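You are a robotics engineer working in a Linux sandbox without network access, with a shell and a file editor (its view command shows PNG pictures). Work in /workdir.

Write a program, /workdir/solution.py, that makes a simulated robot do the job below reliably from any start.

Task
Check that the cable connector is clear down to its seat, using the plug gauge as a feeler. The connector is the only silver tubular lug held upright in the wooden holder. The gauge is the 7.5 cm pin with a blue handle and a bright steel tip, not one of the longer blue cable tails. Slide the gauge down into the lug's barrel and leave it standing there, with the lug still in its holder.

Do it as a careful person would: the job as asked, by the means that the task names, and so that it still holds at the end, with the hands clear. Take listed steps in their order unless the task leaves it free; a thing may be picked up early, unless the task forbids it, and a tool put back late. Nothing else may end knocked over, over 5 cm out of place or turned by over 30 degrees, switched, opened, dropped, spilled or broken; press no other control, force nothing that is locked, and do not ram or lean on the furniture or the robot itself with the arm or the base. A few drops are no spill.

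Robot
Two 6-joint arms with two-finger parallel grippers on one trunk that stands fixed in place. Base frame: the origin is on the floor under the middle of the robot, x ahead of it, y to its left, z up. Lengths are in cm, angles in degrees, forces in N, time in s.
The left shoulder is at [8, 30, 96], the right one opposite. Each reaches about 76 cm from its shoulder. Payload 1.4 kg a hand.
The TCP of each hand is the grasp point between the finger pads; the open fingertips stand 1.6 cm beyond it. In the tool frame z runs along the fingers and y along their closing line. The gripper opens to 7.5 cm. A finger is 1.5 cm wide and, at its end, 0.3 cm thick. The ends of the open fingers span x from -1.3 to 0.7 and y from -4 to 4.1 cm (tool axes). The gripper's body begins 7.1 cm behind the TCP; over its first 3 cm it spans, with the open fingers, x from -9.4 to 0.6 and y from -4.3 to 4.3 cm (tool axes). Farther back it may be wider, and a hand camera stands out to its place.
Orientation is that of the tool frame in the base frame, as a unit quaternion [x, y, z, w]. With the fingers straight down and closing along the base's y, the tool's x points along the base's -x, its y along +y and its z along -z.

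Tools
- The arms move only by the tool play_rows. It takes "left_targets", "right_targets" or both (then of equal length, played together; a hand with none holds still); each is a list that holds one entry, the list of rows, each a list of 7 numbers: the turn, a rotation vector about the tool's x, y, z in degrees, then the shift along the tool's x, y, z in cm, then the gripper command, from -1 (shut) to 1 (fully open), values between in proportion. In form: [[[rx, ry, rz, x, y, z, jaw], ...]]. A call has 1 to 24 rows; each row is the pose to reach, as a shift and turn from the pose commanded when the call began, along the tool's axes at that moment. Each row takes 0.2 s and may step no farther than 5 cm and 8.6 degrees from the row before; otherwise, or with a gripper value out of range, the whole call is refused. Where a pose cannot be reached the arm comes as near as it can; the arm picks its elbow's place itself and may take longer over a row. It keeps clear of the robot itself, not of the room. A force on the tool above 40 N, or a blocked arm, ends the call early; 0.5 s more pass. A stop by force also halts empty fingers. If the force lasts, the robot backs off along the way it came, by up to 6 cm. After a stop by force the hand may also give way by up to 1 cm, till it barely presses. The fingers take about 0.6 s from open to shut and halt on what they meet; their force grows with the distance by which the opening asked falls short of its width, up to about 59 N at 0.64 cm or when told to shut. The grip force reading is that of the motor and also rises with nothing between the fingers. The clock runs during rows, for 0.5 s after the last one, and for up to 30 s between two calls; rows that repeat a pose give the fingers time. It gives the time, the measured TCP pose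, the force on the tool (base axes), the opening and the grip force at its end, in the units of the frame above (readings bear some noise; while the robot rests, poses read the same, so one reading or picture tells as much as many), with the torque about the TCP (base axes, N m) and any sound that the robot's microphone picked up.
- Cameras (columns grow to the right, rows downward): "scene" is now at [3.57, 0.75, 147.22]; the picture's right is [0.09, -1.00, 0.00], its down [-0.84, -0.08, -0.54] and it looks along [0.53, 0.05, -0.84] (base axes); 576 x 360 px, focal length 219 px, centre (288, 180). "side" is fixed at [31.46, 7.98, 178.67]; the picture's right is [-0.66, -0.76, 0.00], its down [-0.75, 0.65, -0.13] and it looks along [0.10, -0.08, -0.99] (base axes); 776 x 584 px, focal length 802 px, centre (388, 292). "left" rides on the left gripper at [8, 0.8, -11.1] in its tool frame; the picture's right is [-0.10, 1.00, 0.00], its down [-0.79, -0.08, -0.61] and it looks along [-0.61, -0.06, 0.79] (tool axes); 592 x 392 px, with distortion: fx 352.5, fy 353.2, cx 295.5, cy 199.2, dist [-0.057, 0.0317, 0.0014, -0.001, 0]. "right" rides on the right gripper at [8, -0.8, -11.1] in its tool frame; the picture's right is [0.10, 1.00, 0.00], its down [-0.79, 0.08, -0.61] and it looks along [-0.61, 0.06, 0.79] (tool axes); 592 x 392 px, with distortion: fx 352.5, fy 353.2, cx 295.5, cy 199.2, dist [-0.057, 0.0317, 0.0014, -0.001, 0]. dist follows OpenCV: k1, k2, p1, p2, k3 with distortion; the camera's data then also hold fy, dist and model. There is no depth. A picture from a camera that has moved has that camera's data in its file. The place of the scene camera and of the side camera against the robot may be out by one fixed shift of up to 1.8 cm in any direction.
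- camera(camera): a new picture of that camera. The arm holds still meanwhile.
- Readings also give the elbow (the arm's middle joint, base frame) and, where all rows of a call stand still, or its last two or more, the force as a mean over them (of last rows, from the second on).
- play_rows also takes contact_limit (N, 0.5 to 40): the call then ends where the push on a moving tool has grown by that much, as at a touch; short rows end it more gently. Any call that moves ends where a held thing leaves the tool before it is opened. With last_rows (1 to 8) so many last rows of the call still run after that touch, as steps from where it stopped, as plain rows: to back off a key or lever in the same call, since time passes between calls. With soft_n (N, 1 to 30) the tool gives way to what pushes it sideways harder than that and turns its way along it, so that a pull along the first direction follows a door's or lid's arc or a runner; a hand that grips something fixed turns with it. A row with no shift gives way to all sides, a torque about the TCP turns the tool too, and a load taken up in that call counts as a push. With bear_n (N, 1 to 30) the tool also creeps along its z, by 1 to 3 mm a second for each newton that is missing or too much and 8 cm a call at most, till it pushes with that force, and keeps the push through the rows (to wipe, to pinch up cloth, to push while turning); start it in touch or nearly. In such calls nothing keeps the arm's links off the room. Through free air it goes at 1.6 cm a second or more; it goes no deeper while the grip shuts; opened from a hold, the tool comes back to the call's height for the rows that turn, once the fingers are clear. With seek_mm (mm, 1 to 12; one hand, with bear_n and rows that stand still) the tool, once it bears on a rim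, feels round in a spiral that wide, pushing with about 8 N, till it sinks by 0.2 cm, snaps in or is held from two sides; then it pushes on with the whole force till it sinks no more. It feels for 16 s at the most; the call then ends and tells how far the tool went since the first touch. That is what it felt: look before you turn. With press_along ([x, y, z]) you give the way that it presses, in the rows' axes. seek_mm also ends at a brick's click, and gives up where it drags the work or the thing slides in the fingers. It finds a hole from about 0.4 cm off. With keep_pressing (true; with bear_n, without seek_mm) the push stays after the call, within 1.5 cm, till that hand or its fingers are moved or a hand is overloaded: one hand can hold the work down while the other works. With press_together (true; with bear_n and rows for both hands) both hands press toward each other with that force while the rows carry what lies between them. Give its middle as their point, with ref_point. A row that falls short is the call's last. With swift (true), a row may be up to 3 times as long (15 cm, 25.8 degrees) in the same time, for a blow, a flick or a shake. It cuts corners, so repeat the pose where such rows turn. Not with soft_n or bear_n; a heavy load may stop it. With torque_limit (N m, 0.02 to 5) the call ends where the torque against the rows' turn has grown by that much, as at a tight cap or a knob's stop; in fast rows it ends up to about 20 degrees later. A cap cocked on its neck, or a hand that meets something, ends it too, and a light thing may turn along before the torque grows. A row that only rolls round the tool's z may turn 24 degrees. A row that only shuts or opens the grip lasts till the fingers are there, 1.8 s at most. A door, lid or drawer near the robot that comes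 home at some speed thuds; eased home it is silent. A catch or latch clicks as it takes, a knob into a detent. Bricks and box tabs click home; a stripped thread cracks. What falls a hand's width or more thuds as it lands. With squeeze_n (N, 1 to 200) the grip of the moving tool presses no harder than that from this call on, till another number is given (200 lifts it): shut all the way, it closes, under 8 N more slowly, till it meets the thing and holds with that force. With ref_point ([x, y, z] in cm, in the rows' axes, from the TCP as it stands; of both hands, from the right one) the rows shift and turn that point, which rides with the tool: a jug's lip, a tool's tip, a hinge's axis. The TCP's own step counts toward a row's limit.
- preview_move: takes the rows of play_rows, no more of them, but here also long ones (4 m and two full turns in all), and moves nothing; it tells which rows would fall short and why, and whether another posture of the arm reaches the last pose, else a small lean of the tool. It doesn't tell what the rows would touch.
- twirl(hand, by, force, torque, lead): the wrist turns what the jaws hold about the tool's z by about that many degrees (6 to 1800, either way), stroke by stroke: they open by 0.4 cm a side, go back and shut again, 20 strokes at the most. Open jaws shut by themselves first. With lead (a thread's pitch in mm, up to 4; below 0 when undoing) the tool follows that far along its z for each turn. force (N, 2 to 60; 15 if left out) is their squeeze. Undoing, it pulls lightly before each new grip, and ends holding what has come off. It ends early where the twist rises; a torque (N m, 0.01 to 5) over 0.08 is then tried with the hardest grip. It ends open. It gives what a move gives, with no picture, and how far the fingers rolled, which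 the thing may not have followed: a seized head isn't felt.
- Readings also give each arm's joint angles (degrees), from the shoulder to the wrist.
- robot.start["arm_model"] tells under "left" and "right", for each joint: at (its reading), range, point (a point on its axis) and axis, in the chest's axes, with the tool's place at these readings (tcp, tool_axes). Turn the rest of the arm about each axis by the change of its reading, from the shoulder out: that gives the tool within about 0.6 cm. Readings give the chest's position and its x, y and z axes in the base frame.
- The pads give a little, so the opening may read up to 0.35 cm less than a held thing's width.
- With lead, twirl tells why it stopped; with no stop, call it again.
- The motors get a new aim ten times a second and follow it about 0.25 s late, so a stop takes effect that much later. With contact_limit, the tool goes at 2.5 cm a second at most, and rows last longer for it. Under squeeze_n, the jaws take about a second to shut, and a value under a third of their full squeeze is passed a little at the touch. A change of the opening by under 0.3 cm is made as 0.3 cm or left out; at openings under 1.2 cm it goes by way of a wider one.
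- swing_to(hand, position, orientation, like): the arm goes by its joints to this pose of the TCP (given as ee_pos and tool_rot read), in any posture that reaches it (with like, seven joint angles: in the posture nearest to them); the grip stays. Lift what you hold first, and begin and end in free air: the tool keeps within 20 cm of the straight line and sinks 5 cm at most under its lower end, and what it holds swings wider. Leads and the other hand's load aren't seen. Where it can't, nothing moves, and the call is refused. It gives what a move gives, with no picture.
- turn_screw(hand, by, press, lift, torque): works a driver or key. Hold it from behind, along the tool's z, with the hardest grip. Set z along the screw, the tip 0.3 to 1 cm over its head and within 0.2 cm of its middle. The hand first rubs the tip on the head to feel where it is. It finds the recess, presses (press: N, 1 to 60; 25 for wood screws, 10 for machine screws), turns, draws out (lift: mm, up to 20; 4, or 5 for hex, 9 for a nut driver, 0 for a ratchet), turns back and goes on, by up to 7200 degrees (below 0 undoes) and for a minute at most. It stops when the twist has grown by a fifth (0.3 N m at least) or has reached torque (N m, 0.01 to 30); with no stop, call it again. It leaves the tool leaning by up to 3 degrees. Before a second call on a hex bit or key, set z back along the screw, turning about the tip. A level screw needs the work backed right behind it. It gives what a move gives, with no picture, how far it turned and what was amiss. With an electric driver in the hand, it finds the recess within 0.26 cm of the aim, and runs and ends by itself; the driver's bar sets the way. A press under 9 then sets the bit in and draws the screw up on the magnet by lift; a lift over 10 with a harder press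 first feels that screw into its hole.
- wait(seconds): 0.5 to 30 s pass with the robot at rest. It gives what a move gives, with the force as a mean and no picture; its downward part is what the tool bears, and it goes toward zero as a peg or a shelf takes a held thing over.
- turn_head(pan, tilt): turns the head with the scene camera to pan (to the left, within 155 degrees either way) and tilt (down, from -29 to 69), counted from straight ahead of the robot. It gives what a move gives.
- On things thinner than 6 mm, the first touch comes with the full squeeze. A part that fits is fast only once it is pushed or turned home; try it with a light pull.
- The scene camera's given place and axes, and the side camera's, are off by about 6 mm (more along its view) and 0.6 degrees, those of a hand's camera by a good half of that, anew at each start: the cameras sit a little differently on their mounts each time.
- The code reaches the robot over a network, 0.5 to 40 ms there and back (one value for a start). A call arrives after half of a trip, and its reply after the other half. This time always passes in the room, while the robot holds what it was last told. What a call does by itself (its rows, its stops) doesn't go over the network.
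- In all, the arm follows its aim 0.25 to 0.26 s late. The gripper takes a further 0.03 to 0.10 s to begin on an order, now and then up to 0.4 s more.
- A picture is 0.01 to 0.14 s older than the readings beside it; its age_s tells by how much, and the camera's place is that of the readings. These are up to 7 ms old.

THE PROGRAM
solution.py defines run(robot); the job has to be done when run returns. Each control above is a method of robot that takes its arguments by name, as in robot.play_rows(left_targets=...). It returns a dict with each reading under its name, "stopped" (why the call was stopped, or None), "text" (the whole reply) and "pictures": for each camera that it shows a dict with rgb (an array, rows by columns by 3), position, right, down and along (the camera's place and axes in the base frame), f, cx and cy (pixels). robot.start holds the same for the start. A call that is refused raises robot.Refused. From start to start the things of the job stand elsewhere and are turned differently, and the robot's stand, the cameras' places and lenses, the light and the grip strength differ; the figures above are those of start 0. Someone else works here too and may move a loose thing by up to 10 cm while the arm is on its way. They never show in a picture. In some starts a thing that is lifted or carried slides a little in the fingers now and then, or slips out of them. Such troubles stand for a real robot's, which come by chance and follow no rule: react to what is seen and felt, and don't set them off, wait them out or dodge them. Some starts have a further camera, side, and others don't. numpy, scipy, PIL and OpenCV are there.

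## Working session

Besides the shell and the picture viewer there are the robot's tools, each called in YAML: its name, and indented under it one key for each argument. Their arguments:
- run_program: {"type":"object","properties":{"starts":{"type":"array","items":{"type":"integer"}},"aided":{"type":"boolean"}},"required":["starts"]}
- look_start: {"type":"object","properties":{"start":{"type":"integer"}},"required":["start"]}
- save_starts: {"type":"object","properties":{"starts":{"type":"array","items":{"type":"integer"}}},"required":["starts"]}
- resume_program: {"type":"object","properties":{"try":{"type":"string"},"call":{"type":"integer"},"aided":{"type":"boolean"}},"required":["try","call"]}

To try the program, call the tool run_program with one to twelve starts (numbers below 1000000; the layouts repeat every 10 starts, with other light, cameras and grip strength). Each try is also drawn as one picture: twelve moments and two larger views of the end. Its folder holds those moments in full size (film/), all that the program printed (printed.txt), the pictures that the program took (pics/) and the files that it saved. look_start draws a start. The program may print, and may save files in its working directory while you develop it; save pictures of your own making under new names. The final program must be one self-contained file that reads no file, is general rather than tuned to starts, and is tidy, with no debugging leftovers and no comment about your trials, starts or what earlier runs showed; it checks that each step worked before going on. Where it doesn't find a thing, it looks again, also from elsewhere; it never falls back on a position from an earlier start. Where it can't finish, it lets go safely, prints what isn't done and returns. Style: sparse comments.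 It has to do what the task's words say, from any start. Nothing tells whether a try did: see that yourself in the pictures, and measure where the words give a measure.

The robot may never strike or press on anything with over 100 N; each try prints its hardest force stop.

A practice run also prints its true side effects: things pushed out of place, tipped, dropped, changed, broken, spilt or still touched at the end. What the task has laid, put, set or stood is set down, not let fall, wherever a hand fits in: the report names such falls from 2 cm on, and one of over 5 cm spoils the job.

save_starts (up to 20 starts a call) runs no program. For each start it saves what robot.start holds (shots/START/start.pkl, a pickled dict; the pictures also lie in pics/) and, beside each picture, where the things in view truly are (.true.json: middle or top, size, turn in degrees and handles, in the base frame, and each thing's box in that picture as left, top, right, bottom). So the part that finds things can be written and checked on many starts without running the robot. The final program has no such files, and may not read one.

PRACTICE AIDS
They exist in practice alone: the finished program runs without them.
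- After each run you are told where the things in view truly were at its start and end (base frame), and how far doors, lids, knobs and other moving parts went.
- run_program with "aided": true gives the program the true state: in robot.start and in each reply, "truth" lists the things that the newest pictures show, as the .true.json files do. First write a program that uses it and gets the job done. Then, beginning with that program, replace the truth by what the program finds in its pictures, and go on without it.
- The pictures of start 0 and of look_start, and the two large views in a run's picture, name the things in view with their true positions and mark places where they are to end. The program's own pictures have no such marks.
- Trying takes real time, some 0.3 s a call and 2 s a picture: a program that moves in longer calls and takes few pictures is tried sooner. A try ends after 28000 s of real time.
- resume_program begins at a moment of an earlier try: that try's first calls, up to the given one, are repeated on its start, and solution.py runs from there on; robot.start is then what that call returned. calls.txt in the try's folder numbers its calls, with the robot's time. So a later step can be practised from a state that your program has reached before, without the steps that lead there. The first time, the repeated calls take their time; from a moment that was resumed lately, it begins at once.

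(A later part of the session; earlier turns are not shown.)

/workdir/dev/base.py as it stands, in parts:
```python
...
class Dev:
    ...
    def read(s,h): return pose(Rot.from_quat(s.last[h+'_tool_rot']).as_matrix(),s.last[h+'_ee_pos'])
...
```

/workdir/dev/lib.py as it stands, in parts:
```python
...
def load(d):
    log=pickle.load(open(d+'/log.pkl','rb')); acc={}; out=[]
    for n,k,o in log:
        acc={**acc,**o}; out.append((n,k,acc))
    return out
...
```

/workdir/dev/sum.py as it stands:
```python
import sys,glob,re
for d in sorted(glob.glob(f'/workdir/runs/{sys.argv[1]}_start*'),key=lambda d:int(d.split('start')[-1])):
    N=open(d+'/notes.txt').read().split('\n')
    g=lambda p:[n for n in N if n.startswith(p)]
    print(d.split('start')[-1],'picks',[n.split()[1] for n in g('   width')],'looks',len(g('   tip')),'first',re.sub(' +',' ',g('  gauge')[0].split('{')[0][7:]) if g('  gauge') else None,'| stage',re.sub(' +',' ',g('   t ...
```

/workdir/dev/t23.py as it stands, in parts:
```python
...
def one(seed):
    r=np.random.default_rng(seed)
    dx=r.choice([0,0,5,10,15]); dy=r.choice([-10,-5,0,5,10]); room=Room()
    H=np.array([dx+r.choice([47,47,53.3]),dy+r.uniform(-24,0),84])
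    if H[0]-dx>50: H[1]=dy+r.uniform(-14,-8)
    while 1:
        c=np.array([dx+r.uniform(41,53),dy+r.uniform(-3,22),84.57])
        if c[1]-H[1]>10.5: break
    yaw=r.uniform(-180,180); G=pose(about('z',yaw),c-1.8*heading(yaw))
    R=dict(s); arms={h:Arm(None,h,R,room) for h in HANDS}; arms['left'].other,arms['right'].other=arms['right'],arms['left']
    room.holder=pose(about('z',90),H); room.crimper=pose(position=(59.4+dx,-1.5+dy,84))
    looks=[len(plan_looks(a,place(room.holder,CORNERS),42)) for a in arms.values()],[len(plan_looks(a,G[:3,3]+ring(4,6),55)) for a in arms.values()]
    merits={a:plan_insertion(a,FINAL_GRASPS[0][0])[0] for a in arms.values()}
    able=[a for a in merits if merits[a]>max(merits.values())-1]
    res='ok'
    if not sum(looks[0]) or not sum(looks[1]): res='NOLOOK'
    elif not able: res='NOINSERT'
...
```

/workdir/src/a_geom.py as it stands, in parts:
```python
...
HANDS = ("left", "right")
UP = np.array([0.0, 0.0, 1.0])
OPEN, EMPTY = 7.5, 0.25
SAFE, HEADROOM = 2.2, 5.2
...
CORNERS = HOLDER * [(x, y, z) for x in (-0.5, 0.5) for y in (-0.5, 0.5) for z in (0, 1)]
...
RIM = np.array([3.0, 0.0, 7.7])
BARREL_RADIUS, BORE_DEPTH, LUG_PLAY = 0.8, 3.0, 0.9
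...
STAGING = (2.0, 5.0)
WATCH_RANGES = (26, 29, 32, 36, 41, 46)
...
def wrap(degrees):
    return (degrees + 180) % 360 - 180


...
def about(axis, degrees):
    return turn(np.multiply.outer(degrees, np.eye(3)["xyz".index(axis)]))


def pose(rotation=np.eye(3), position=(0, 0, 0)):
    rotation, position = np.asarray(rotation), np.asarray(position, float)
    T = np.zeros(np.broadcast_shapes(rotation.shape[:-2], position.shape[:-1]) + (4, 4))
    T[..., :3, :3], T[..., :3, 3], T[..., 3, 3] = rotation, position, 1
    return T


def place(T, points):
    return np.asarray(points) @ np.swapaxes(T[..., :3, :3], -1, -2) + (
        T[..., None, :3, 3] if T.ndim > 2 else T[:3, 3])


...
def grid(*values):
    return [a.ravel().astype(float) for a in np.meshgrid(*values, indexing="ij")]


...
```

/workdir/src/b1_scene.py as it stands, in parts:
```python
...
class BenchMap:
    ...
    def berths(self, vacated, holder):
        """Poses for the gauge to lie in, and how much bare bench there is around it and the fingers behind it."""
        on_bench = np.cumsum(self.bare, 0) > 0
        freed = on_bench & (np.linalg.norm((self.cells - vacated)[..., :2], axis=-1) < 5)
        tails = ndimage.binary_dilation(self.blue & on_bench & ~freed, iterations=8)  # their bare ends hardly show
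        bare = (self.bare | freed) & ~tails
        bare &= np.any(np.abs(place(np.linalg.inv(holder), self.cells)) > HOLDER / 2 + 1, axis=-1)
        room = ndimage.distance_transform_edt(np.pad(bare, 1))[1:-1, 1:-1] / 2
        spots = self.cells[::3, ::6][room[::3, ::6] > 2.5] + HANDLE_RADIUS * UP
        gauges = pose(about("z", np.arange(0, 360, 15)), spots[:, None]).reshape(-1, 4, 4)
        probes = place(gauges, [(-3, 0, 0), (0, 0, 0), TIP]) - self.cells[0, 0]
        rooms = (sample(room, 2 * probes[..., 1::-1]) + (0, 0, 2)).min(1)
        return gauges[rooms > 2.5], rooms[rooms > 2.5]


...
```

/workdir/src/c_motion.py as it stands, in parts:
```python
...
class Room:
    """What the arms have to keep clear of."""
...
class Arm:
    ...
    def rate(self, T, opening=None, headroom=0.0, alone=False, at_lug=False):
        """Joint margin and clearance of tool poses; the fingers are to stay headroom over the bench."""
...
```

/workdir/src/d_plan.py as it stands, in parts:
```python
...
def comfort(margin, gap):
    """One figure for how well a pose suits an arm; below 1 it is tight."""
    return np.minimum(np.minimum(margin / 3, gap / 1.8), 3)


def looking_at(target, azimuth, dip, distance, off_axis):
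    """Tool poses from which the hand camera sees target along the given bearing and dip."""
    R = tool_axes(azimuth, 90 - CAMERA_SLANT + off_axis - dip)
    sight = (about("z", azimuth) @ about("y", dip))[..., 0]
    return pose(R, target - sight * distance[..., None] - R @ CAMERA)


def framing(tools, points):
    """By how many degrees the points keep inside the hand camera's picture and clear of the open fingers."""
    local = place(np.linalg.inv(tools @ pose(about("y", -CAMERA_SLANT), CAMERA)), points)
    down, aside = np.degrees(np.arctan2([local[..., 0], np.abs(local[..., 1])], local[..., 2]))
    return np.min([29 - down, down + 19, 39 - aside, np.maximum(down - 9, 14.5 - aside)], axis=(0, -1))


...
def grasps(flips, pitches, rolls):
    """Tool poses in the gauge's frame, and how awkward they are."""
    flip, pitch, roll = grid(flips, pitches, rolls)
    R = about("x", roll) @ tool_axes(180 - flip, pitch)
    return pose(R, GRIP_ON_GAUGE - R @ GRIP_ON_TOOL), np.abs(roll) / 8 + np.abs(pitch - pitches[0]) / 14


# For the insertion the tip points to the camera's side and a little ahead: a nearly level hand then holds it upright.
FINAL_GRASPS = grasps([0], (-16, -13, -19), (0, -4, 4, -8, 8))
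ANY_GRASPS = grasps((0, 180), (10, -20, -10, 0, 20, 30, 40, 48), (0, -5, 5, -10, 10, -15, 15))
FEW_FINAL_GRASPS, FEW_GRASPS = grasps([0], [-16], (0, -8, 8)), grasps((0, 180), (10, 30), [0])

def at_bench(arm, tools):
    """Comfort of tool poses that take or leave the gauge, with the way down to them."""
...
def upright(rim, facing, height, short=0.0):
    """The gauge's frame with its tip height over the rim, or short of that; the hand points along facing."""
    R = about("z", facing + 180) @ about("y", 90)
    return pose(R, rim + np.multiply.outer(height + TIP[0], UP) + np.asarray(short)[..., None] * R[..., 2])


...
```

```bash
cd /workdir; python dev/sum.py 016; cat runs/016_start46/notes.txt | grep -v -e settle -e sink | cut -c1-200
```

```text
40 picks ['1.03', '1.03'] looks 7 first  [49.97 12.7 84.58] -155.89  | stage  [4.52 0.1 0.79] lean [-0.14 10.78]  [] 0
41 picks ['1.01', '1.06'] looks 5 first  [51.35 17.7 84.59] 89.99  | stage  [ 5.23 -0.13 2.19] lean [0.3 3.57]  [] 0
42 picks ['1.04', '1.06'] looks 5 first  [54.24 18.77 84.58] 126.74  | stage  [5.22 0.51 2.48] lean [-2.54 4.21]  [] 0
43 picks ['1.06', '1.06'] looks 6 first  [47.19 2.16 84.58] 137.84  | stage  [4.5 1.49 1.18] lean [-2.81 -1.94]  [] 0
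44 picks ['0.94', '1.05'] looks 6 first  [50.88 0.39 84.58] -143.85  | stage  [3.9 3.01 0.47] lean [ 2.38 -2.56]  [] 0
45 picks ['1.02', '1.05'] looks 5 first  [45.44 -3.19 84.59] -96.86  | stage  [4.15 3.28 2.38] lean [-4.45 -0.86]  [] 0
46 picks ['1.03', '1.06'] looks 14 first  [44.19 3.68 84.58] 102.86  | stage  [5.13 2.19 0.29] lean [1.3 1.42]  [] 0
47 picks ['1.02', '1.05'] looks 5 first  [47.16 15.83 84.59] -24.89  | stage  [3.72 0.54 2.6 ] lean [-2.13 -1.02]  [] 0
48 picks ['0.94'] looks 5 first  [40.55 24.17 84.58] -74.48  | stage  [ 6.32 -0.04 3.33] lean [-0.74 -6.53]  [] 0
49 picks ['0.92', '0.95'] looks 8 first  [65.45 4.43 84.58] -179.35  | stage  [4.72 1.49 1.95] lean [-3.51 4.94]  [] 0
  overview (array([ 49.88, -17.85,  84.  ]), np.float64(89.91502380371094)) [46.66  4.33 84.6 ] [ 47.94 -35.04  84.6 ] [ 53.16 -35.05  84.6 ]
    holder support 0.68
   survey right [ 47.   -17.04  83.96   2.57   0.01]
    holder support 0.74
   survey left [ 46.83 -18.87  84.49   2.15   0.02]
   insertion left 9.9 -50.0 1.83 [20. 80.] [26. 26.] [32. 29.] [2.26 3.  ] [2.76 2.11]
   insertion right 10.51 80.0 1.83 [-90. -20.] [20. 26.] [32. 29.] [2.77 2.53] [6.7  2.03]
    blob [44.39  3.39 84.57] 4.22 1.34 [0.65 0.01] 0.96 True True [44.68  3.15 84.1 ]
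  gauge [44.19  3.68 84.58] 102.86 {'left': np.float64(-4.13), 'right': np.float64(1.33)}
    blob [44.31  4.59 84.57] 4.13 1.2 [0.33 0.02] 0.97 True True [44.24  4.63 84.84]
   hover sees [44.24  4.63 84.84] 96.61 tool [43.86  3.58 88.83]
  gauge [44.24  4.63 84.57] 96.61 {'left': np.float64(-0.97), 'right': np.float64(0.28)}
    blob [43.78  3.08 84.57] 4.5 1.18 [0.71 0.01] 0.9 True True [43.8   2.69 84.25]
   hover sees [43.8   2.69 84.25] 101.77 tool [44.17  5.56 88.93]
    blob [43.73  3.05 84.57] 4.51 1.12 [0.66 0.01] 0.89 True True [43.77  2.79 84.35]
   hover sees [43.77  2.79 84.35] 101.94 tool [43.53  3.24 88.21]
   width 1.03 z 86.16
   set down left [46.04  5.89 84.57] -105.0 1.85 [  0.01  -8.02   1.82 -10.54   1.22] 7.33 4.83 635
   set down right [43.04  5.89 84.57] 105.0 1.46 [2.77 2.15 2.15 1.42 1.42] 5.5 4.08 124
  gauge [46.04  5.89 84.57] -105.0 {'left': np.float64(2.1), 'right': np.float64(-3.89)}
    blob [46.08  5.34 84.57] 4.05 1.07 [0.01 0.8 ] 0.97 True True [46.14  5.46 84.19]
   hover sees [46.14  5.46 84.19] -103.78 tool [46.1   5.86 89.07]
   width 1.06 z 85.91
   insertion left 8.75 -60.0 1.4 [10. 80.] [26. 26.] [32. 29.] [2.31 3.  ] [1.28 2.11]
    holder support 0.71
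    watch off [ 0.11  0.79 -0.04]
    holder support 0.77
    watch off [-0.09  0.2  -0.01]
    track [0.54 0.77] [0.43 0.42]
   rim [3.03 0.03 7.69] [1.16 1.42]
   tip [5.13 2.19 0.29] lean [1.3  1.42] tool [43.94 -9.41 99.22]
    holder support 0.75
    watch off [-0.17  0.21  0.03]
    holder support 0.69
    watch off [0.02 0.99 0.13]
    track [0.74 0.55] [0.08 0.08]
   rim [2.98 0.02 7.69] [1.43 1.33]
   tip [1.81 0.77 0.98] lean [1.59 0.81] tool [ 45.23 -12.75  99.98]
    holder support 0.7
    watch off [0.02 1.1  0.12]
    holder support 0.77
    watch off [-0.02  0.2   0.09]
    track [0.57 0.72] [0.43 0.49]
   rim [2.93 0.18 7.75] [1.36 1.21]
   tip [ 0.39 -0.18  0.98] lean [ 5.36 -0.8 ] tool [ 45.98 -14.7  100.13]
    holder support 0.78
    watch off [-0.05  0.21  0.07]
    holder support 0.7
    watch off [ 0.01  0.87 -0.02]
    track [0.69 0.54] [0.09 0.08]
   tip [-0.24  0.19  0.89] lean [0.01 0.53] tool [ 45.91 -14.59 100.04]
    holder support 0.69
    watch off [0.06 0.93 0.06]
    holder support 0.75
    watch off [-0.03  0.14  0.12]
    track [0.56 0.73] [0.35 0.4 ]
   tip [-0.26 -0.05  0.9 ] lean [-1.43  0.86] tool [ 46.12 -14.36  99.99]
    holder support 0.76
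    watch off [-0.03  0.15  0.11]
    holder support 0.71
    watch off [0.08 0.96 0.01]
    track [0.73 0.56] [0.52 0.46]
   tip [-0.18  0.13  0.47] lean [-3.01  1.35] tool [ 46.1  -14.07  99.57]
    holder support 0.7
    watch off [-0.01  1.08  0.07]
    holder support 0.79
    watch off [-0.14  0.17  0.07]
    track [0.53 0.7 ] [0.17 0.2 ]
   tip [ 0.62 -0.21  0.57] lean [4.86 1.17] tool [ 46.24 -14.13  99.72]
    holder support 0.76
    watch off [-0.12  0.18  0.14]
    holder support 0.72
    watch off [0.02 0.99 0.02]
    track [0.72 0.57] [0.44 0.38]
   tip [-0.29 -0.11  0.77] lean [-2.39 -0.24] tool [ 45.82 -14.44  99.9 ]
    holder support 0.71
    watch off [0.04 0.95 0.05]
    holder support 0.75
    watch off [-0.03  0.16  0.13]
    track [0.49 0.7 ] [0.11 0.13]
   tip [0.21 0.14 0.61] lean [ 0.3  -0.91] tool [ 45.7  -14.18  99.78]
    holder support 0.76
    watch off [-0.08  0.18  0.1 ]
    holder support 0.72
    watch off [0.03 1.   0.09]
    track [0.69 0.51] [0.25 0.22]
   rim [2.98 0.07 7.71] [1.47 1.15]
   tip [-0.44 -0.05  1.52] lean [-2.52 -1.06] tool [ 45.89 -14.44 100.52]
    holder support 0.7
    watch off [0.01 0.91 0.02]
    holder support 0.77
    watch off [-0.08  0.17  0.08]
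    track [0.57 0.77] [0.02 0.02]
   tip [-0.2   0.15  0.94] lean [-2.24  0.23] tool [ 45.96 -14.2  100.03]
    holder support 0.78
    watch off [-0.05  0.15  0.08]
    holder support 0.7
    watch off [0.04 0.94 0.05]
    track [0.71 0.53] [0.39 0.34]
   tip [-0.12  0.09  0.97] lean [-1.95  0.29] tool [ 46.1  -14.04 100.06]
    holder support 0.72
    watch off [0.07 0.91 0.02]
    holder support 0.75
    watch off [-0.02  0.21  0.03]
    track [0.6  0.71] [0.49 0.55]
   tip [ 0.1  -0.51 -3.02] lean [-1.43 -2.72] tool [ 46.27 -13.95  95.83]
    holder support 0.76
    watch off [-0.05  0.17 -0.02]
    holder support 0.69
    watch off [0.01 1.07 0.09]
    track [0.85 0.92] [0.57 0.53]
   tip [ 0.49 -0.4  -3.09] lean [-11.78  -4.68] tool [43.49 -9.39 95.75]
```

View /workdir/runs/016_start46/film.png

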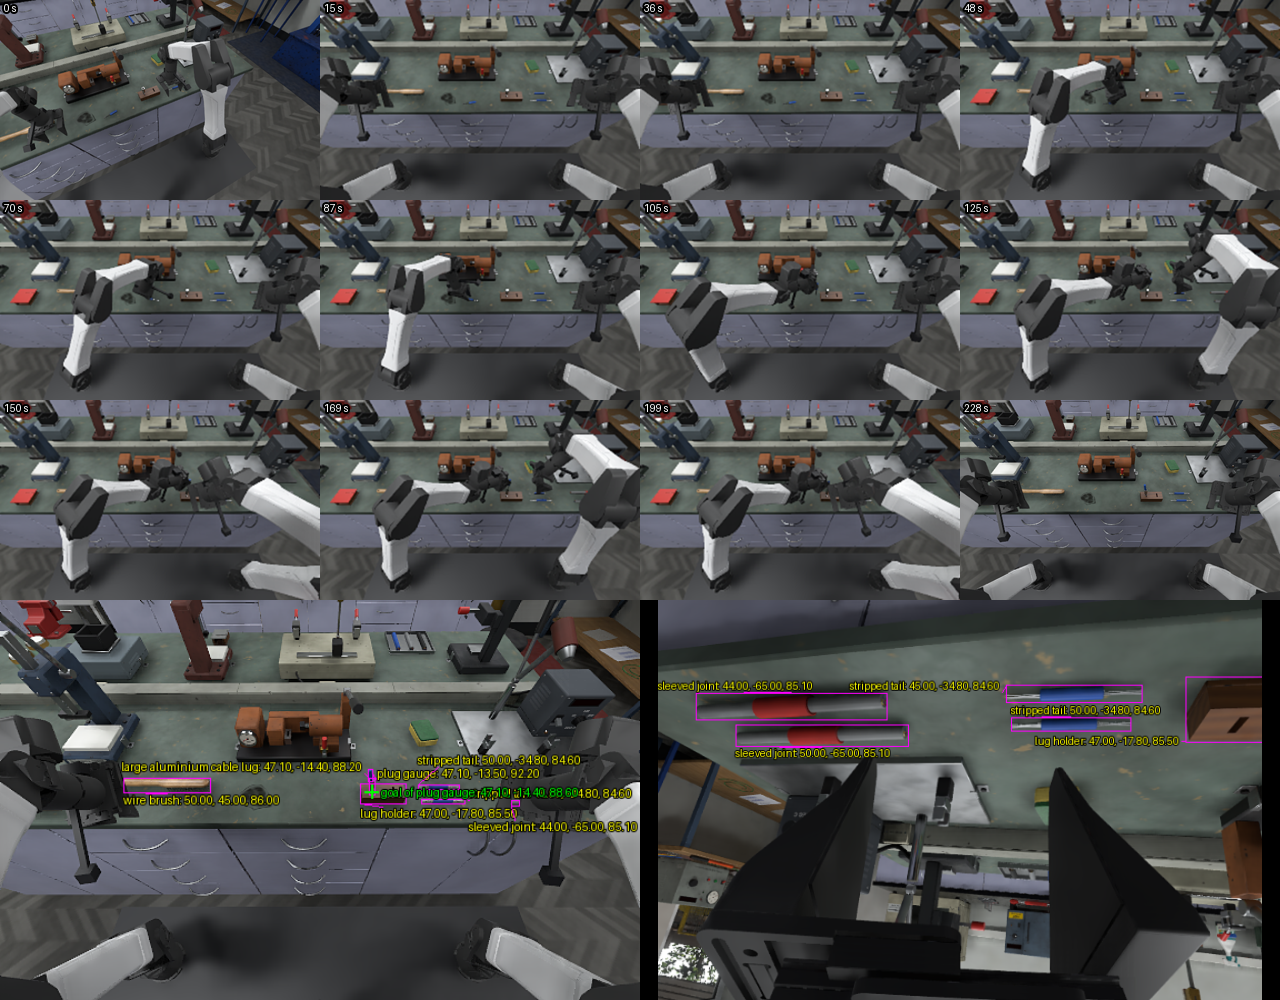

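```bash
cd /workdir; sed -n '/insertion left 8.75/,$p' runs/016_start46/notes.txt | grep -e settle -e sink -e ' tip' | cut -c1-150
```

```text
   tip [5.13 2.19 0.29] lean [1.3  1.42] tool [43.94 -9.41 99.22]
      settle [-0.04 -0.03 -0.36] [0.11 0.76 0.39]
   tip [1.81 0.77 0.98] lean [1.59 0.81] tool [ 45.23 -12.75  99.98]
      settle [ 0.01  0.1  -0.29] [0. 0. 0.]
      settle [ 0.12  0.02 -0.28] [-0.03  0.12 -0.1 ]
      settle [ 0.08 -0.03 -0.27] [ 0.03  0.09 -0.17]
      settle [ 0.01 -0.13 -0.27] [ 0.    0.18 -0.05]
   tip [ 0.39 -0.18  0.98] lean [ 5.36 -0.8 ] tool [ 45.98 -14.7  100.13]
      settle [-0.18 -0.1   0.18] [-0.22 -0.23 -0.16]
      settle [-0.18 -0.1   0.16] [-0.22 -0.23 -0.16]
      settle [0.03 0.11 0.08] [-0.26 -0.3  -0.12]
      settle [0.01 0.09 0.07] [-0.26 -0.3  -0.12]
   tip [-0.24  0.19  0.89] lean [0.01 0.53] tool [ 45.91 -14.59 100.04]
      settle [-0.15 -0.2  -0.02] [ 0.08 -0.04  0.06]
      settle [ 0.09  0.07 -0.05] [ 0.02 -0.1  -0.12]
      settle [ 0.08  0.06 -0.05] [ 0.02 -0.1  -0.12]
      settle [ 0.01 -0.02 -0.04] [ 0.03 -0.12  0.1 ]
   tip [-0.26 -0.05  0.9 ] lean [-1.43  0.86] tool [ 46.12 -14.36  99.99]
      settle [ 0.   -0.14 -0.23] [-0.08 -0.14 -0.  ]
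      settle [-0.02 -0.03 -0.44] [-0.28 -0.3  -0.11]
      settle [ 0.01  0.01 -0.43] [-0.26 -0.42 -0.15]
      settle [-0.01  0.04 -0.43] [-0.26 -0.42 -0.15]
   tip [-0.18  0.13  0.47] lean [-3.01  1.35] tool [ 46.1  -14.07  99.57]
      settle [-0.15  0.11 -0.83] [ 0.23 -0.87  0.24]
      settle [ 0.    0.03 -0.44] [ 0.16 -0.83  0.18]
      settle [ 0.01 -0.03 -0.37] [ 0.11 -0.91  0.22]
   tip [ 0.62 -0.21  0.57] lean [4.86 1.17] tool [ 46.24 -14.13  99.72]
      settle [0.28 0.05 0.27] [-0.35  0.63 -0.38]
      settle [0.2  0.1  0.12] [-0.4   0.57 -0.56]
      settle [-0.05 -0.01 -0.05] [-0.55  0.46 -0.4 ]
   tip [-0.29 -0.11  0.77] lean [-2.39 -0.24] tool [ 45.82 -14.44  99.9 ]
      settle [-0.11 -0.07 -0.47] [-0.23 -0.24  0.07]
      settle [-0.02 -0.04 -0.24] [-0.04 -0.06 -0.04]
   tip [0.21 0.14 0.61] lean [ 0.3  -0.91] tool [ 45.7  -14.18  99.78]
      settle [-0.18  0.16 -0.29] [0. 0. 0.]
      settle [-0.04  0.12 -0.04] [0.24 0.24 0.07]
      settle [ 0.1  -0.12  0.47] [0.7  0.72 0.07]
      settle [ 0.11 -0.11  0.48] [0.7  0.72 0.07]
   tip [-0.44 -0.05  1.52] lean [-2.52 -1.06] tool [ 45.89 -14.44 100.52]
      settle [-0.2   0.02 -0.29] [-0.18 -0.56  0.04]
      settle [-0.01 -0.03  0.04] [ 0.   -0.38 -0.07]
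   tip [-0.2   0.15  0.94] lean [-2.24  0.23] tool [ 45.96 -14.2  100.03]
      settle [-0.13 -0.14  0.04] [-0.11 -0.02 -0.11]
      settle [-0.04 -0.04  0.04] [-0.16 -0.1  -0.07]
   tip [-0.12  0.09  0.97] lean [-1.95  0.29] tool [ 46.1  -14.04 100.06]
      sink [-0.01 -0.06  0.94] [0.22 0.08 0.12] [-1.1, 1.6, -0.1]
      sink [ 0.08 -0.14  1.11] [ 0.17  0.15 -0.37] [-0.6, -1.9, 1.5]
      sink [ 0.12 -0.08  0.83] [ 0.13  0.1  -0.42] [-0.1, -0.2, 1.8]
      sink [ 0.09 -0.05  0.49] [ 0.16  0.07 -0.41] [-0.4, -0.6, 2.3]
      sink [ 0.12 -0.07  0.13] [ 0.07  0.12 -0.38] [-0.6, -0.7, 1.7]
      sink [ 0.07  0.01 -0.24] [ 0.04  0.1  -0.35] [0.1, -0.9, 2.4]
      sink [ 0.01  0.04 -0.52] [ 0.05  0.06 -0.4 ] [0.2, -1.2, 2.0]
      sink [-0.05  0.04 -0.88] [ 0.1   0.04 -0.37] [-0.7, -0.1, 2.0]
      sink [ 0.01 -0.02 -1.14] [ 0.07  0.08 -0.44] [-0.5, 0.5, 1.2]
      sink [-0.04  0.03 -1.42] [ 0.11  0.04 -0.49] [0.0, 0.3, 1.8]
      sink [ 0.02 -0.01 -1.82] [ 0.08  0.07 -0.42] [0.8, -0.6, 1.9]
      sink [ 0.06 -0.   -2.14] [ 0.03  0.07 -0.43] [0.1, -0.8, 1.9]
      sink [ 0.02 -0.01 -2.51] [ 0.03  0.08 -0.39] [0.5, -1.3, 1.3]
      sink [ 0.04 -0.05 -2.83] [ 0.    0.13 -0.4 ] [-0.2, -0.6, 2.4]
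      sink [ 0.02 -0.02 -3.14] [ 0.02  0.12 -0.41] [0.2, -0.9, 1.9]
      sink [ 0.08 -0.08 -3.22] [-0.03  0.16 -0.65] [-0.1, 0.4, 2.2]
      sink [ 0.11 -0.09 -3.23] [-0.07  0.2  -0.96] [-0.4, 0.0, 2.6]
      sink [ 0.18 -0.16 -3.24] [-0.11  0.23 -1.27] [-0.8, -0.5, 3.1]
   tip [ 0.1  -0.51 -3.02] lean [-1.43 -2.72] tool [ 46.27 -13.95  95.83]
   tip [ 0.49 -0.4  -3.09] lean [-11.78  -4.68] tool [43.49 -9.39 95.75]
```

```bash
cd /workdir; cat dev/lib.py; cat > dev/t25.py <<'E'
exec(open('/workdir/dev/lib.py').read())
note=lambda *a:None
s=pickle.load(open(f'/workdir/shots/0/start.pkl','rb'))
room=Room(); R=dict(s); arms={h:Arm(None,h,R,room) for h in HANDS}; arms['left'].other,arms['right'].other=arms['right'],arms['left']
a=arms['right']
print(a.linkage.low,a.linkage.high)
for name,opt in (('8',grasps([0],[-16],(0,-8,8))),('16',grasps([0],[-16],(0,-8,8,-16,16))),('22',grasps([0],[-16],(0,-8,8,-16,16,-22,22)))):
    print(name)
    for x in range(52,70,2):
        row=[]
        for y in range(-60,16,4):
            G=pose(about('z',np.arange(0,360,10.)),(x,y,84.57))
            row.append(at_bench(a,G[:,None]@opt[0]).max())
        print(x,' '.join('%4.1f'%max(v,-0.9) for v in row))
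print('  ',' '.join('%4d'%y for y in range(-60,16,4)))
E
python dev/t25.py
```

```text
import glob,pickle,sys,json
for f in sorted(glob.glob('/workdir/src/*.py')): exec(compile(open(f).read(),f,'exec'))
sys.path.insert(0,'/workdir/dev'); from mont import mont
np.set_printoptions(precision=2, suppress=True, linewidth=170)
def truth(i):
    T={}
    for j in (i%10,i%10+10):
      for f in glob.glob(f'/workdir/shots/{j}/pics/*.true.json'):
        for o in json.load(open(f))['things']: T[o['name']]=o
    return T
def load(d):
    log=pickle.load(open(d+'/log.pkl','rb')); acc={}; out=[]
    for n,k,o in log:
        acc={**acc,**o}; out.append((n,k,acc))
    return out
def startno(d): return int(d.rstrip('/').split('start')[-1])
def true_holder(i):
    T=truth(i); c=T['lug holder']['centre']; return pose(about('z',90),(c[0],c[1],84))
def crop(v,centre,half,sc,layers=()):
    x0,y0=int(centre[0]-half[0]),int(centre[1]-half[1])
    im=np.clip(v.raw[...,::-1].astype(float)*1.4,0,255).astype(np.uint8)
    M=np.array([[sc,0,-x0*sc+(sc-1)/2],[0,sc,-y0*sc+(sc-1)/2]],float)
    out=cv2.warpAffine(im,M,(int(2*half[0]*sc),int(2*half[1]*sc)),flags=cv2.INTER_CUBIC)
    for pts,col in layers:
        for p in np.reshape(pts,(-1,2)):
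            q=M@[p[0],p[1],1]; cv2.circle(out,(int(q[0]*16),int(q[1]*16)),14,col,-1,cv2.LINE_AA,4)
    return np.ascontiguousarray(out[::-1,::-1])
def mkview(p):
    v=View(p); v.raw=p['rgb']; return v
def circle(c,r,n=24):
    a=np.linspace(0,2*np.pi,n,endpoint=False); return np.array(c)+r*np.stack([np.cos(a),np.sin(a),0*a],-1)
def toolpose(o,c): return pose(Rotation.from_quat(o[c+'_tool_rot']).as_matrix(),o[c+'_ee_pos'])
def aims(L,hand):
    """(aim, reading, reply) after each play_rows of that hand"""
    aim=toolpose(L[0][2],hand); out=[]
    for n,k,o in L:
        if n=='play_rows' and hand+'_targets' in k:
            r=np.array(k[hand+'_targets'][0][-1]); aim=aim@pose(turn(r[:3]),r[3:6])
            if o['stopped']: aim=toolpose(o,hand)
            out.append((aim,toolpose(o,hand),o))
    return out
note=print
[-148.  -88.  -88.  -88.  -88. -118.] [173. 118.  85.  88.  88. 118.]
8
52  1.8  2.0  2.0  2.0  2.0  2.0  2.0  2.0  2.0  2.0  2.0  2.0  2.0  2.0  2.0  1.8  1.8 -0.9 -0.9
54  1.8  1.8  2.0  2.0  2.0  2.0  2.0  2.0  2.0  2.0  2.0  2.0  2.0  2.0  1.8  1.8 -0.1 -0.9 -0.9
56  1.1  1.8  1.8  2.0  2.0  2.0  2.0  2.0  2.0  2.0  2.0  2.0  2.0  1.8  1.8  1.2 -0.9 -0.9 -0.9
58 -0.9  0.4  1.8  1.8  1.8  2.0  2.0  2.0  2.0  2.0  2.0  1.8  1.8  1.8  0.4 -0.9 -0.9 -0.9 -0.9
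60 -0.9 -0.9  0.8  1.8  1.8  1.8  1.8  2.0  2.0  1.8  1.8  1.8  1.8  0.8 -0.9 -0.9 -0.9 -0.9 -0.9
62 -0.9 -0.9 -0.9  0.4  0.6  1.7  1.8  1.8  1.8  1.8  1.7  0.6  0.4 -0.9 -0.9 -0.9 -0.9 -0.9 -0.9
64 -0.9 -0.9 -0.9 -0.9 -0.8 -0.9  0.1  0.9  0.9  0.1 -0.9 -0.8 -0.9 -0.9 -0.9 -0.9 -0.9 -0.9 -0.9
66 -0.9 -0.9 -0.9 -0.9 -0.9 -0.9 -0.9 -0.9 -0.9 -0.9 -0.9 -0.9 -0.9 -0.9 -0.9 -0.9 -0.9 -0.9 -0.9
68 -0.9 -0.9 -0.9 -0.9 -0.9 -0.9 -0.9 -0.9 -0.9 -0.9 -0.9 -0.9 -0.9 -0.9 -0.9 -0.9 -0.9 -0.9 -0.9
16
52  1.8  2.0  2.0  2.0  2.0  2.0  2.0  2.0  2.0  2.0  2.0  2.0  2.0  2.0  2.0  1.8  1.8  1.5 -0.9
54  1.8  1.8  2.0  2.0  2.0  2.0  2.0  2.0  2.0  2.0  2.0  2.0  2.0  2.0  1.8  1.8  1.5  0.9 -0.9
56  1.5  1.8  1.8  2.0  2.0  2.0  2.0  2.0  2.0  2.0  2.0  2.0  2.0  1.8  1.8  1.5  1.5 -0.9 -0.9
58  1.5  1.5  1.8  1.8  1.8  2.0  2.0  2.0  2.0  2.0  2.0  1.8  1.8  1.8  1.5  1.5  0.1 -0.9 -0.9
60  0.3  1.5  1.5  1.8  1.8  1.8  1.8  2.0  2.0  1.8  1.8  1.8  1.8  1.5  1.5  0.3 -0.9 -0.9 -0.9
62 -0.9 -0.2  1.5  1.5  1.5  1.7  1.8  1.8  1.8  1.8  1.7  1.5  1.5  1.5 -0.2 -0.9 -0.9 -0.9 -0.9
64 -0.9 -0.9 -0.8  1.5  1.5  1.5  1.5  1.5  1.5  1.5  1.5  1.5  1.5 -0.7 -0.9 -0.9 -0.9 -0.9 -0.9
66 -0.9 -0.9 -0.9 -0.9  0.4  1.5  1.5  1.5  1.5  1.5  1.5  0.4 -0.9 -0.9 -0.9 -0.9 -0.9 -0.9 -0.9
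68 -0.9 -0.9 -0.9 -0.9 -0.9 -0.9 -0.1 -0.2 -0.2 -0.1 -0.9 -0.9 -0.9 -0.9 -0.9 -0.9 -0.9 -0.9 -0.9
22
52  1.8  2.0  2.0  2.0  2.0  2.0  2.0  2.0  2.0  2.0  2.0  2.0  2.0  2.0  2.0  1.8  1.8  1.5  1.3
54  1.8  1.8  2.0  2.0  2.0  2.0  2.0  2.0  2.0  2.0  2.0  2.0  2.0  2.0  1.8  1.8  1.5  1.3  1.1
56  1.5  1.8  1.8  2.0  2.0  2.0  2.0  2.0  2.0  2.0  2.0  2.0  2.0  1.8  1.8  1.5  1.5  1.3 -0.9
58  1.5  1.5  1.8  1.8  1.8  2.0  2.0  2.0  2.0  2.0  2.0  1.8  1.8  1.8  1.5  1.5  1.3  0.1 -0.9
60  1.3  1.5  1.5  1.8  1.8  1.8  1.8  2.0  2.0  1.8  1.8  1.8  1.8  1.5  1.5  1.3  0.8 -0.9 -0.9
62  0.9  1.3  1.5  1.5  1.5  1.7  1.8  1.8  1.8  1.8  1.7  1.5  1.5  1.5  1.3  0.9 -0.9 -0.9 -0.9
64 -0.9  0.1  1.3  1.5  1.5  1.5  1.5  1.5  1.5  1.5  1.5  1.5  1.5  1.3  0.1 -0.9 -0.9 -0.9 -0.9
66 -0.9 -0.9  0.5  1.3  1.3  1.5  1.5  1.5  1.5  1.5  1.5  1.3  1.3  0.5 -0.9 -0.9 -0.9 -0.9 -0.9
68 -0.9 -0.9 -0.9 -0.4  0.6  1.3  1.3  1.3  1.3  1.3  1.3  0.6 -0.5 -0.9 -0.9 -0.9 -0.9 -0.9 -0.9
    -60  -56  -52  -48  -44  -40  -36  -32  -28  -24  -20  -16  -12   -8   -4    0    4    8   12
```

```bash
cd /workdir; python - <<'E'
s=open('dev/t23.py').read()
s=s.replace("dx=r.choice([0,0,5,10,15]); dy=r.choice([-10,-5,0,5,10]); room=Room()","dx=r.choice([10,15,15,20]); dy=r.choice([-10,-5,-5,0,0,5]); room=Room()")
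s=s.replace("yaw=r.uniform(-180,180);","yaw=wrap(180+r.uniform(-30,30));")
s=s.replace("c=np.array([dx+r.uniform(41,53)","c=np.array([min(dx+r.uniform(41,53),66)")
open('dev/t26.py','w').write(s)
E
time python dev/t26.py 100
```

```text
Counter({(15, 'regrasp1'): 34, (10, 'regrasp1'): 23, (20, 'NOBERTH'): 20, (20, 'NOINSERT'): 10, (15, 'NOBERTH'): 6, (15, 'NOINSERT'): 3, (20, 'NOGRASP'): 2, (15, 'regrasp2'): 1, (15, 'NOGRASP'): 1})
19 NOBERTH left 15 -5 [ 62.   -22.43] [56.72 -0.24] -167 [-inf 6.68] ([0, 2], [2, 2])
43 NOBERTH left 15 0 [ 62.   -23.52] [66.   11.68] 163 [-inf  6.4] ([0, 2], [2, 1])
51 NOBERTH left 15 5 [68.3  -7.66] [65.43  7.42] -162 [-inf 7.43] ([1, 2], [2, 1])
78 NOBERTH left 15 -5 [ 62.   -16.57] [66.    1.31] -176 [9.39 8.87] ([2, 2], [2, 2])
85 NOBERTH left 15 -10 [ 68.3  -21.13] [66.    6.83] 164 [-inf 1.48] ([0, 2], [2, 1])
92 NOBERTH left 15 0 [ 68.3 -12. ] [56.46 18.44] 152 [-inf 5.37] ([1, 2], [2, 1])
0 NOBERTH left 20 0 [ 67.   -23.02] [61.2  17.33] -155 [-inf 4.92] ([0, 2], [2, 1])
2 NOBERTH left 20 -5 [67.   -9.46] [62.1  7. ] -166 [8.67 7.8 ] ([2, 2], [2, 2])
7 NOBERTH left 20 0 [ 73.3  -12.65] [64.6  18.84] 150 [-inf 1.96] ([0, 2], [2, 0])
10 NOBERTH left 20 5 [67.    0.88] [62.79 14.82] 158 [9.02 8.62] ([2, 2], [2, 1])
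18 NOBERTH left 20 -5 [ 67.   -22.26] [61.99 16.24] -176 [-inf 4.95] ([0, 2], [2, 1])
29 NOBERTH right 20 -10 [ 67.   -21.54] [64.18 -9.77] 151 [-inf 4.95] ([0, 2], [1, 2])
33 NOBERTH left 20 -5 [67.   -7.21] [64.05  6.72] 172 [9.05 8.21] ([1, 2], [2, 2])
39 NOBERTH left 20 0 [ 67.   -20.74] [64.68 11.48] -163 [-inf 5.42] ([0, 2], [2, 1])
52 NOBERTH left 20 0 [ 67.   -11.53] [61.08 10.76] -152 [8.46 7.99] ([1, 2], [2, 1])
55 NOBERTH left 20 0 [ 73.3  -12.62] [66.   15.83] -168 [-inf 1.93] ([0, 2], [2, 0])
59 NOBERTH left 20 0 [ 73.3  -11.74] [63.24  1.01] 150 [-inf 1.03] ([0, 2], [2, 2])
66 NOBERTH left 20 5 [ 67.   -17.25] [66.   13.81] -159 [-inf 6.18] ([0, 2], [2, 0])
67 NOBERTH left 20 -5 [ 67.   -16.66] [64.57  6.95] 176 [-inf 6.65] ([0, 2], [2, 1])
71 NOBERTH left 20 -5 [ 67.   -10.74] [61.55  5.08] 162 [8.56 7.8 ] ([1, 2], [2, 2])
72 NOBERTH left 20 5 [ 67.   -13.45] [62.37 19.89] 169 [5.32 7.31] ([1, 2], [2, 0])
80 NOBERTH left 20 0 [ 67.   -23.12] [66.   11.64] 163 [-inf  4.9] ([0, 2], [2, 1])
86 NOBERTH left 20 0 [67.   -9.23] [65.47  6.21] -162 [8.89 8.86] ([2, 2], [2, 1])
89 NOBERTH left 20 0 [67.   -6.45] [61.24 10.5 ] -156 [9.05 8.3 ] ([1, 2], [2, 2])
93 NOBERTH left 20 5 [67.   -7.98] [66.   18.58] 153 [9.05 8.87] ([1, 2], [2, 0])
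96 NOBERTH left 20 0 [ 73.3  -11.06] [66.   14.12] 156 [-inf 0.47] ([0, 1], [2, 1])
64 NOGRASP -2.0 15 5 [68.3  -7.09] [66.    4.11] -151 [5.9  6.86] ([1, 2], [2, 1])
3 NOGRASP -2.0 20 -10 [ 67.   -14.77] [66.   -1.02] 160 [-inf 7.07] ([0, 2], [2, 2])
15 NOGRASP -2.0 20 0 [ 73.3  -13.73] [66.    0.66] -167 [-inf 3.23] ([0, 2], [2, 2])
44 NOINSERT 15 -10 [ 68.3  -18.18] [57.95  8.43] 160 [-inf -inf] ([0, 2], [2, 2])
61 NOINSERT 15 -5 [ 68.3  -14.75] [61.21 16.93] -150 [-inf -inf] ([0, 2], [2, 1])
88 NOINSERT 15 -5 [ 68.3  -14.87] [58.07 -0.14] 162 [-inf -inf] ([0, 2], [2, 2])
13 NOINSERT 20 5 [73.3  -7.43] [61.93 25.66] -173 [-inf -inf] ([0, 1], [2, 0])
20 NOINSERT 20 -5 [ 67.   -26.08] [66.    2.23] 154 [-inf -inf] ([0, 2], [2, 2])
22 NOINSERT 20 -5 [ 67.   -26.87] [66.    3.48] -151 [-inf -inf] ([0, 2], [2, 1])
26 NOINSERT 20 -5 [ 67.   -27.38] [66.   12.33] -177 [-inf -inf] ([0, 2], [2, 1])
32 NOINSERT 20 -10 [ 73.3  -22.06] [66.   11.31] -152 [-inf -inf] ([0, 2], [2, 1])
45 NOINSERT 20 0 [73.3  -9.13] [66.   16.48] -162 [-inf -inf] ([0, 1], [2, 0])
50 NOINSERT 20 0 [73.3  -8.16] [63.84 13.17] 154 [-inf -inf] ([0, 1], [2, 1])
53 NOINSERT 20 -10 [ 73.3 -18.4] [62.26  3.66] -161 [-inf -inf] ([0, 2], [2, 2])
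73 NOINSERT 20 -5 [ 73.3  -13.09] [66.   10.08] 155 [-inf -inf] ([0, 2], [2, 1])
99 NOINSERT 20 0 [73.3  -8.17] [66.   11.21] 167 [-inf -inf] ([0, 1], [2, 1])
real	0m25.308s
user	0m46.472s
sys	0m3.129s
```

```bash
cd /workdir; cp -r src src_v9; python - <<'E'
import re
p='src/d_plan.py'; s=open(p).read()
s=s.replace("FINAL_GRASPS = grasps([0], (-16, -13, -19), (0, -4, 4, -8, 8))","FINAL_GRASPS = grasps([0], (-16, -13, -19), (0, -4, 4, -8, 8, -12, 12, -16, 16))")
s=s.replace("grasps([0], [-16], (0, -8, 8)), grasps((0, 180), (10, 30), [0])","grasps([0], [-16], (0, -7, 7, -13, 13)), grasps((0, 180), (10, 30), [0])")
open(p,'w').write(s)
p='src/b1_scene.py'; s=open(p).read()
s=s.replace("self.cells[::3, ::6][room[::3, ::6] > 2.5]","self.cells[::2, ::6][room[::2, ::6] > 2.5]")
open(p,'w').write(s)
E
time python dev/t26.py 100 | grep -v 'NOINSERT 20'
```

```text
Counter({(15, 'regrasp1'): 37, (10, 'regrasp1'): 23, (20, 'NOBERTH'): 15, (20, 'NOINSERT'): 10, (20, 'regrasp1'): 5, (15, 'NOBERTH'): 3, (15, 'NOINSERT'): 3, (20, 'NOGRASP'): 2, (15, 'regrasp2'): 1, (15, 'NOGRASP'): 1})
43 NOBERTH left 15 0 [ 62.   -23.52] [66.   11.68] 163 [-inf  6.4] ([0, 2], [2, 1])
78 NOBERTH left 15 -5 [ 62.   -16.57] [66.    1.31] -176 [9.39 8.87] ([2, 2], [2, 2])
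85 NOBERTH left 15 -10 [ 68.3  -21.13] [66.    6.83] 164 [-inf 1.48] ([0, 2], [2, 1])
0 NOBERTH left 20 0 [ 67.   -23.02] [61.2  17.33] -155 [-inf 4.92] ([0, 2], [2, 1])
2 NOBERTH left 20 -5 [67.   -9.46] [62.1  7. ] -166 [8.67 7.8 ] ([2, 2], [2, 2])
7 NOBERTH left 20 0 [ 73.3  -12.65] [64.6  18.84] 150 [-inf 1.96] ([0, 2], [2, 0])
18 NOBERTH left 20 -5 [ 67.   -22.26] [61.99 16.24] -176 [-inf 4.95] ([0, 2], [2, 1])
29 NOBERTH right 20 -10 [ 67.   -21.54] [64.18 -9.77] 151 [-inf 4.95] ([0, 2], [1, 2])
39 NOBERTH left 20 0 [ 67.   -20.74] [64.68 11.48] -163 [-inf 5.42] ([0, 2], [2, 1])
52 NOBERTH left 20 0 [ 67.   -11.53] [61.08 10.76] -152 [8.46 7.99] ([1, 2], [2, 1])
55 NOBERTH left 20 0 [ 73.3  -12.62] [66.   15.83] -168 [-inf 1.93] ([0, 2], [2, 0])
59 NOBERTH left 20 0 [ 73.3  -11.74] [63.24  1.01] 150 [-inf 1.03] ([0, 2], [2, 2])
66 NOBERTH left 20 5 [ 67.   -17.25] [66.   13.81] -159 [-inf 6.18] ([0, 2], [2, 0])
67 NOBERTH left 20 -5 [ 67.   -16.66] [64.57  6.95] 176 [-inf 6.65] ([0, 2], [2, 1])
72 NOBERTH left 20 5 [ 67.   -13.45] [62.37 19.89] 169 [5.32 7.31] ([1, 2], [2, 0])
80 NOBERTH left 20 0 [ 67.   -23.12] [66.   11.64] 163 [-inf  4.9] ([0, 2], [2, 1])
86 NOBERTH left 20 0 [67.   -9.23] [65.47  6.21] -162 [8.89 8.86] ([2, 2], [2, 1])
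96 NOBERTH left 20 0 [ 73.3  -11.06] [66.   14.12] 156 [-inf 0.47] ([0, 1], [2, 1])
64 NOGRASP -2.0 15 5 [68.3  -7.09] [66.    4.11] -151 [5.9  6.86] ([1, 2], [2, 1])
3 NOGRASP -2.0 20 -10 [ 67.   -14.77] [66.   -1.02] 160 [-inf 7.07] ([0, 2], [2, 2])
15 NOGRASP -2.0 20 0 [ 73.3  -13.73] [66.    0.66] -167 [-inf 3.23] ([0, 2], [2, 2])
44 NOINSERT 15 -10 [ 68.3  -18.18] [57.95  8.43] 160 [-inf -inf] ([0, 2], [2, 2])
61 NOINSERT 15 -5 [ 68.3  -14.75] [61.21 16.93] -150 [-inf -inf] ([0, 2], [2, 1])
88 NOINSERT 15 -5 [ 68.3  -14.87] [58.07 -0.14] 162 [-inf -inf] ([0, 2], [2, 2])
real	0m31.116s
user	0m57.165s
sys	0m3.278s
```

```bash
cd /workdir; cat > dev/t27.py <<'E'
exec(open('/workdir/dev/lib.py').read())
s=pickle.load(open(f'/workdir/shots/0/start.pkl','rb'))
room=Room(); R=dict(s); arms={h:Arm(None,h,R,room) for h in HANDS}; arms['left'].other,arms['right'].other=arms['right'],arms['left']
for dx,dy,H in ((15,-5,(68.3,-14.8)),(15,-10,(68.3,-18.2)),(15,0,(68.3,-11))):
    room.holder=pose(about('z',90),(*H,84)); room.crimper=pose(position=(59.4+dx,-1.5+dy,84))
    for arm in arms.values():
        rim=place(room.holder,RIM); facings=np.arange(-130,131,10.0)
        tools = upright(rim, facings[:, None], *np.transpose([STAGING, (1.2, 0), (-BORE_DEPTH, 0)])) @ FINAL_GRASPS[0][0]
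        m,g=arm.rate(tools,2.0,alone=True,at_lug=True); e=comfort(m,g).min(1)
        print(H,arm.name,{int(f):round(float(v),1) for f,v in zip(facings,e) if v>0})
        w=arm.other
        azimuth, dip, distance, off_axis = grid(np.arange(-120, 121, 10), (20, 26, 32), WATCH_RANGES, (1, 4))
        posts = looking_at(rim, azimuth, dip, distance, off_axis)
        margin, gap = w.rate(posts, OPEN, headroom=HEADROOM, alone=True)
        framed = framing(posts, place(room.holder, [*CORNERS, RIM + 9 * UP]))
        u=(comfort(margin,gap)>1)&(framed>0)
        print('    watcher',{int(a):int(distance[u&(azimuth==a)].min()) for a in np.unique(azimuth[u])})
E
python dev/t27.py
```

```text
(68.3, -14.8) left {}
    watcher {-20: 29, -10: 26, 0: 26, 10: 26, 20: 26, 30: 26, 40: 26, 50: 29}
(68.3, -14.8) right {-30: 1.0, -20: 0.8, -10: 0.7, 0: 0.6, 10: 0.5, 20: 0.5, 30: 0.5, 40: 0.6, 50: 0.5, 60: 0.5}
    watcher {-60: 46, -50: 36, -40: 36, -30: 36, -20: 36, -10: 41}
(68.3, -18.2) left {}
    watcher {-20: 26, -10: 26, 0: 26, 10: 26, 20: 26, 30: 26, 40: 26, 50: 29}
(68.3, -18.2) right {-40: 1.8, -30: 1.5, -20: 1.2, -10: 0.9, 0: 0.7, 10: 0.4, 20: 0.2, 30: 0.1, 40: 0.0}
    watcher {-60: 46, -50: 41, -40: 36, -30: 36, -20: 41}
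(68.3, -11) left {-50: 1.0, -40: 0.9, -30: 0.8, -20: 0.7, -10: 0.1}
    watcher {-20: 41, -10: 29, 0: 26, 10: 26, 20: 26, 30: 26, 40: 26, 50: 29}
(68.3, -11) right {-30: 0.8, -20: 0.7, -10: 0.7, 0: 0.7, 10: 0.8, 20: 0.7, 30: 0.7, 40: 0.7, 50: 0.7, 60: 0.8}
    watcher {-60: 41, -50: 36, -40: 32, -30: 32, -20: 32, -10: 36, 0: 46}
```

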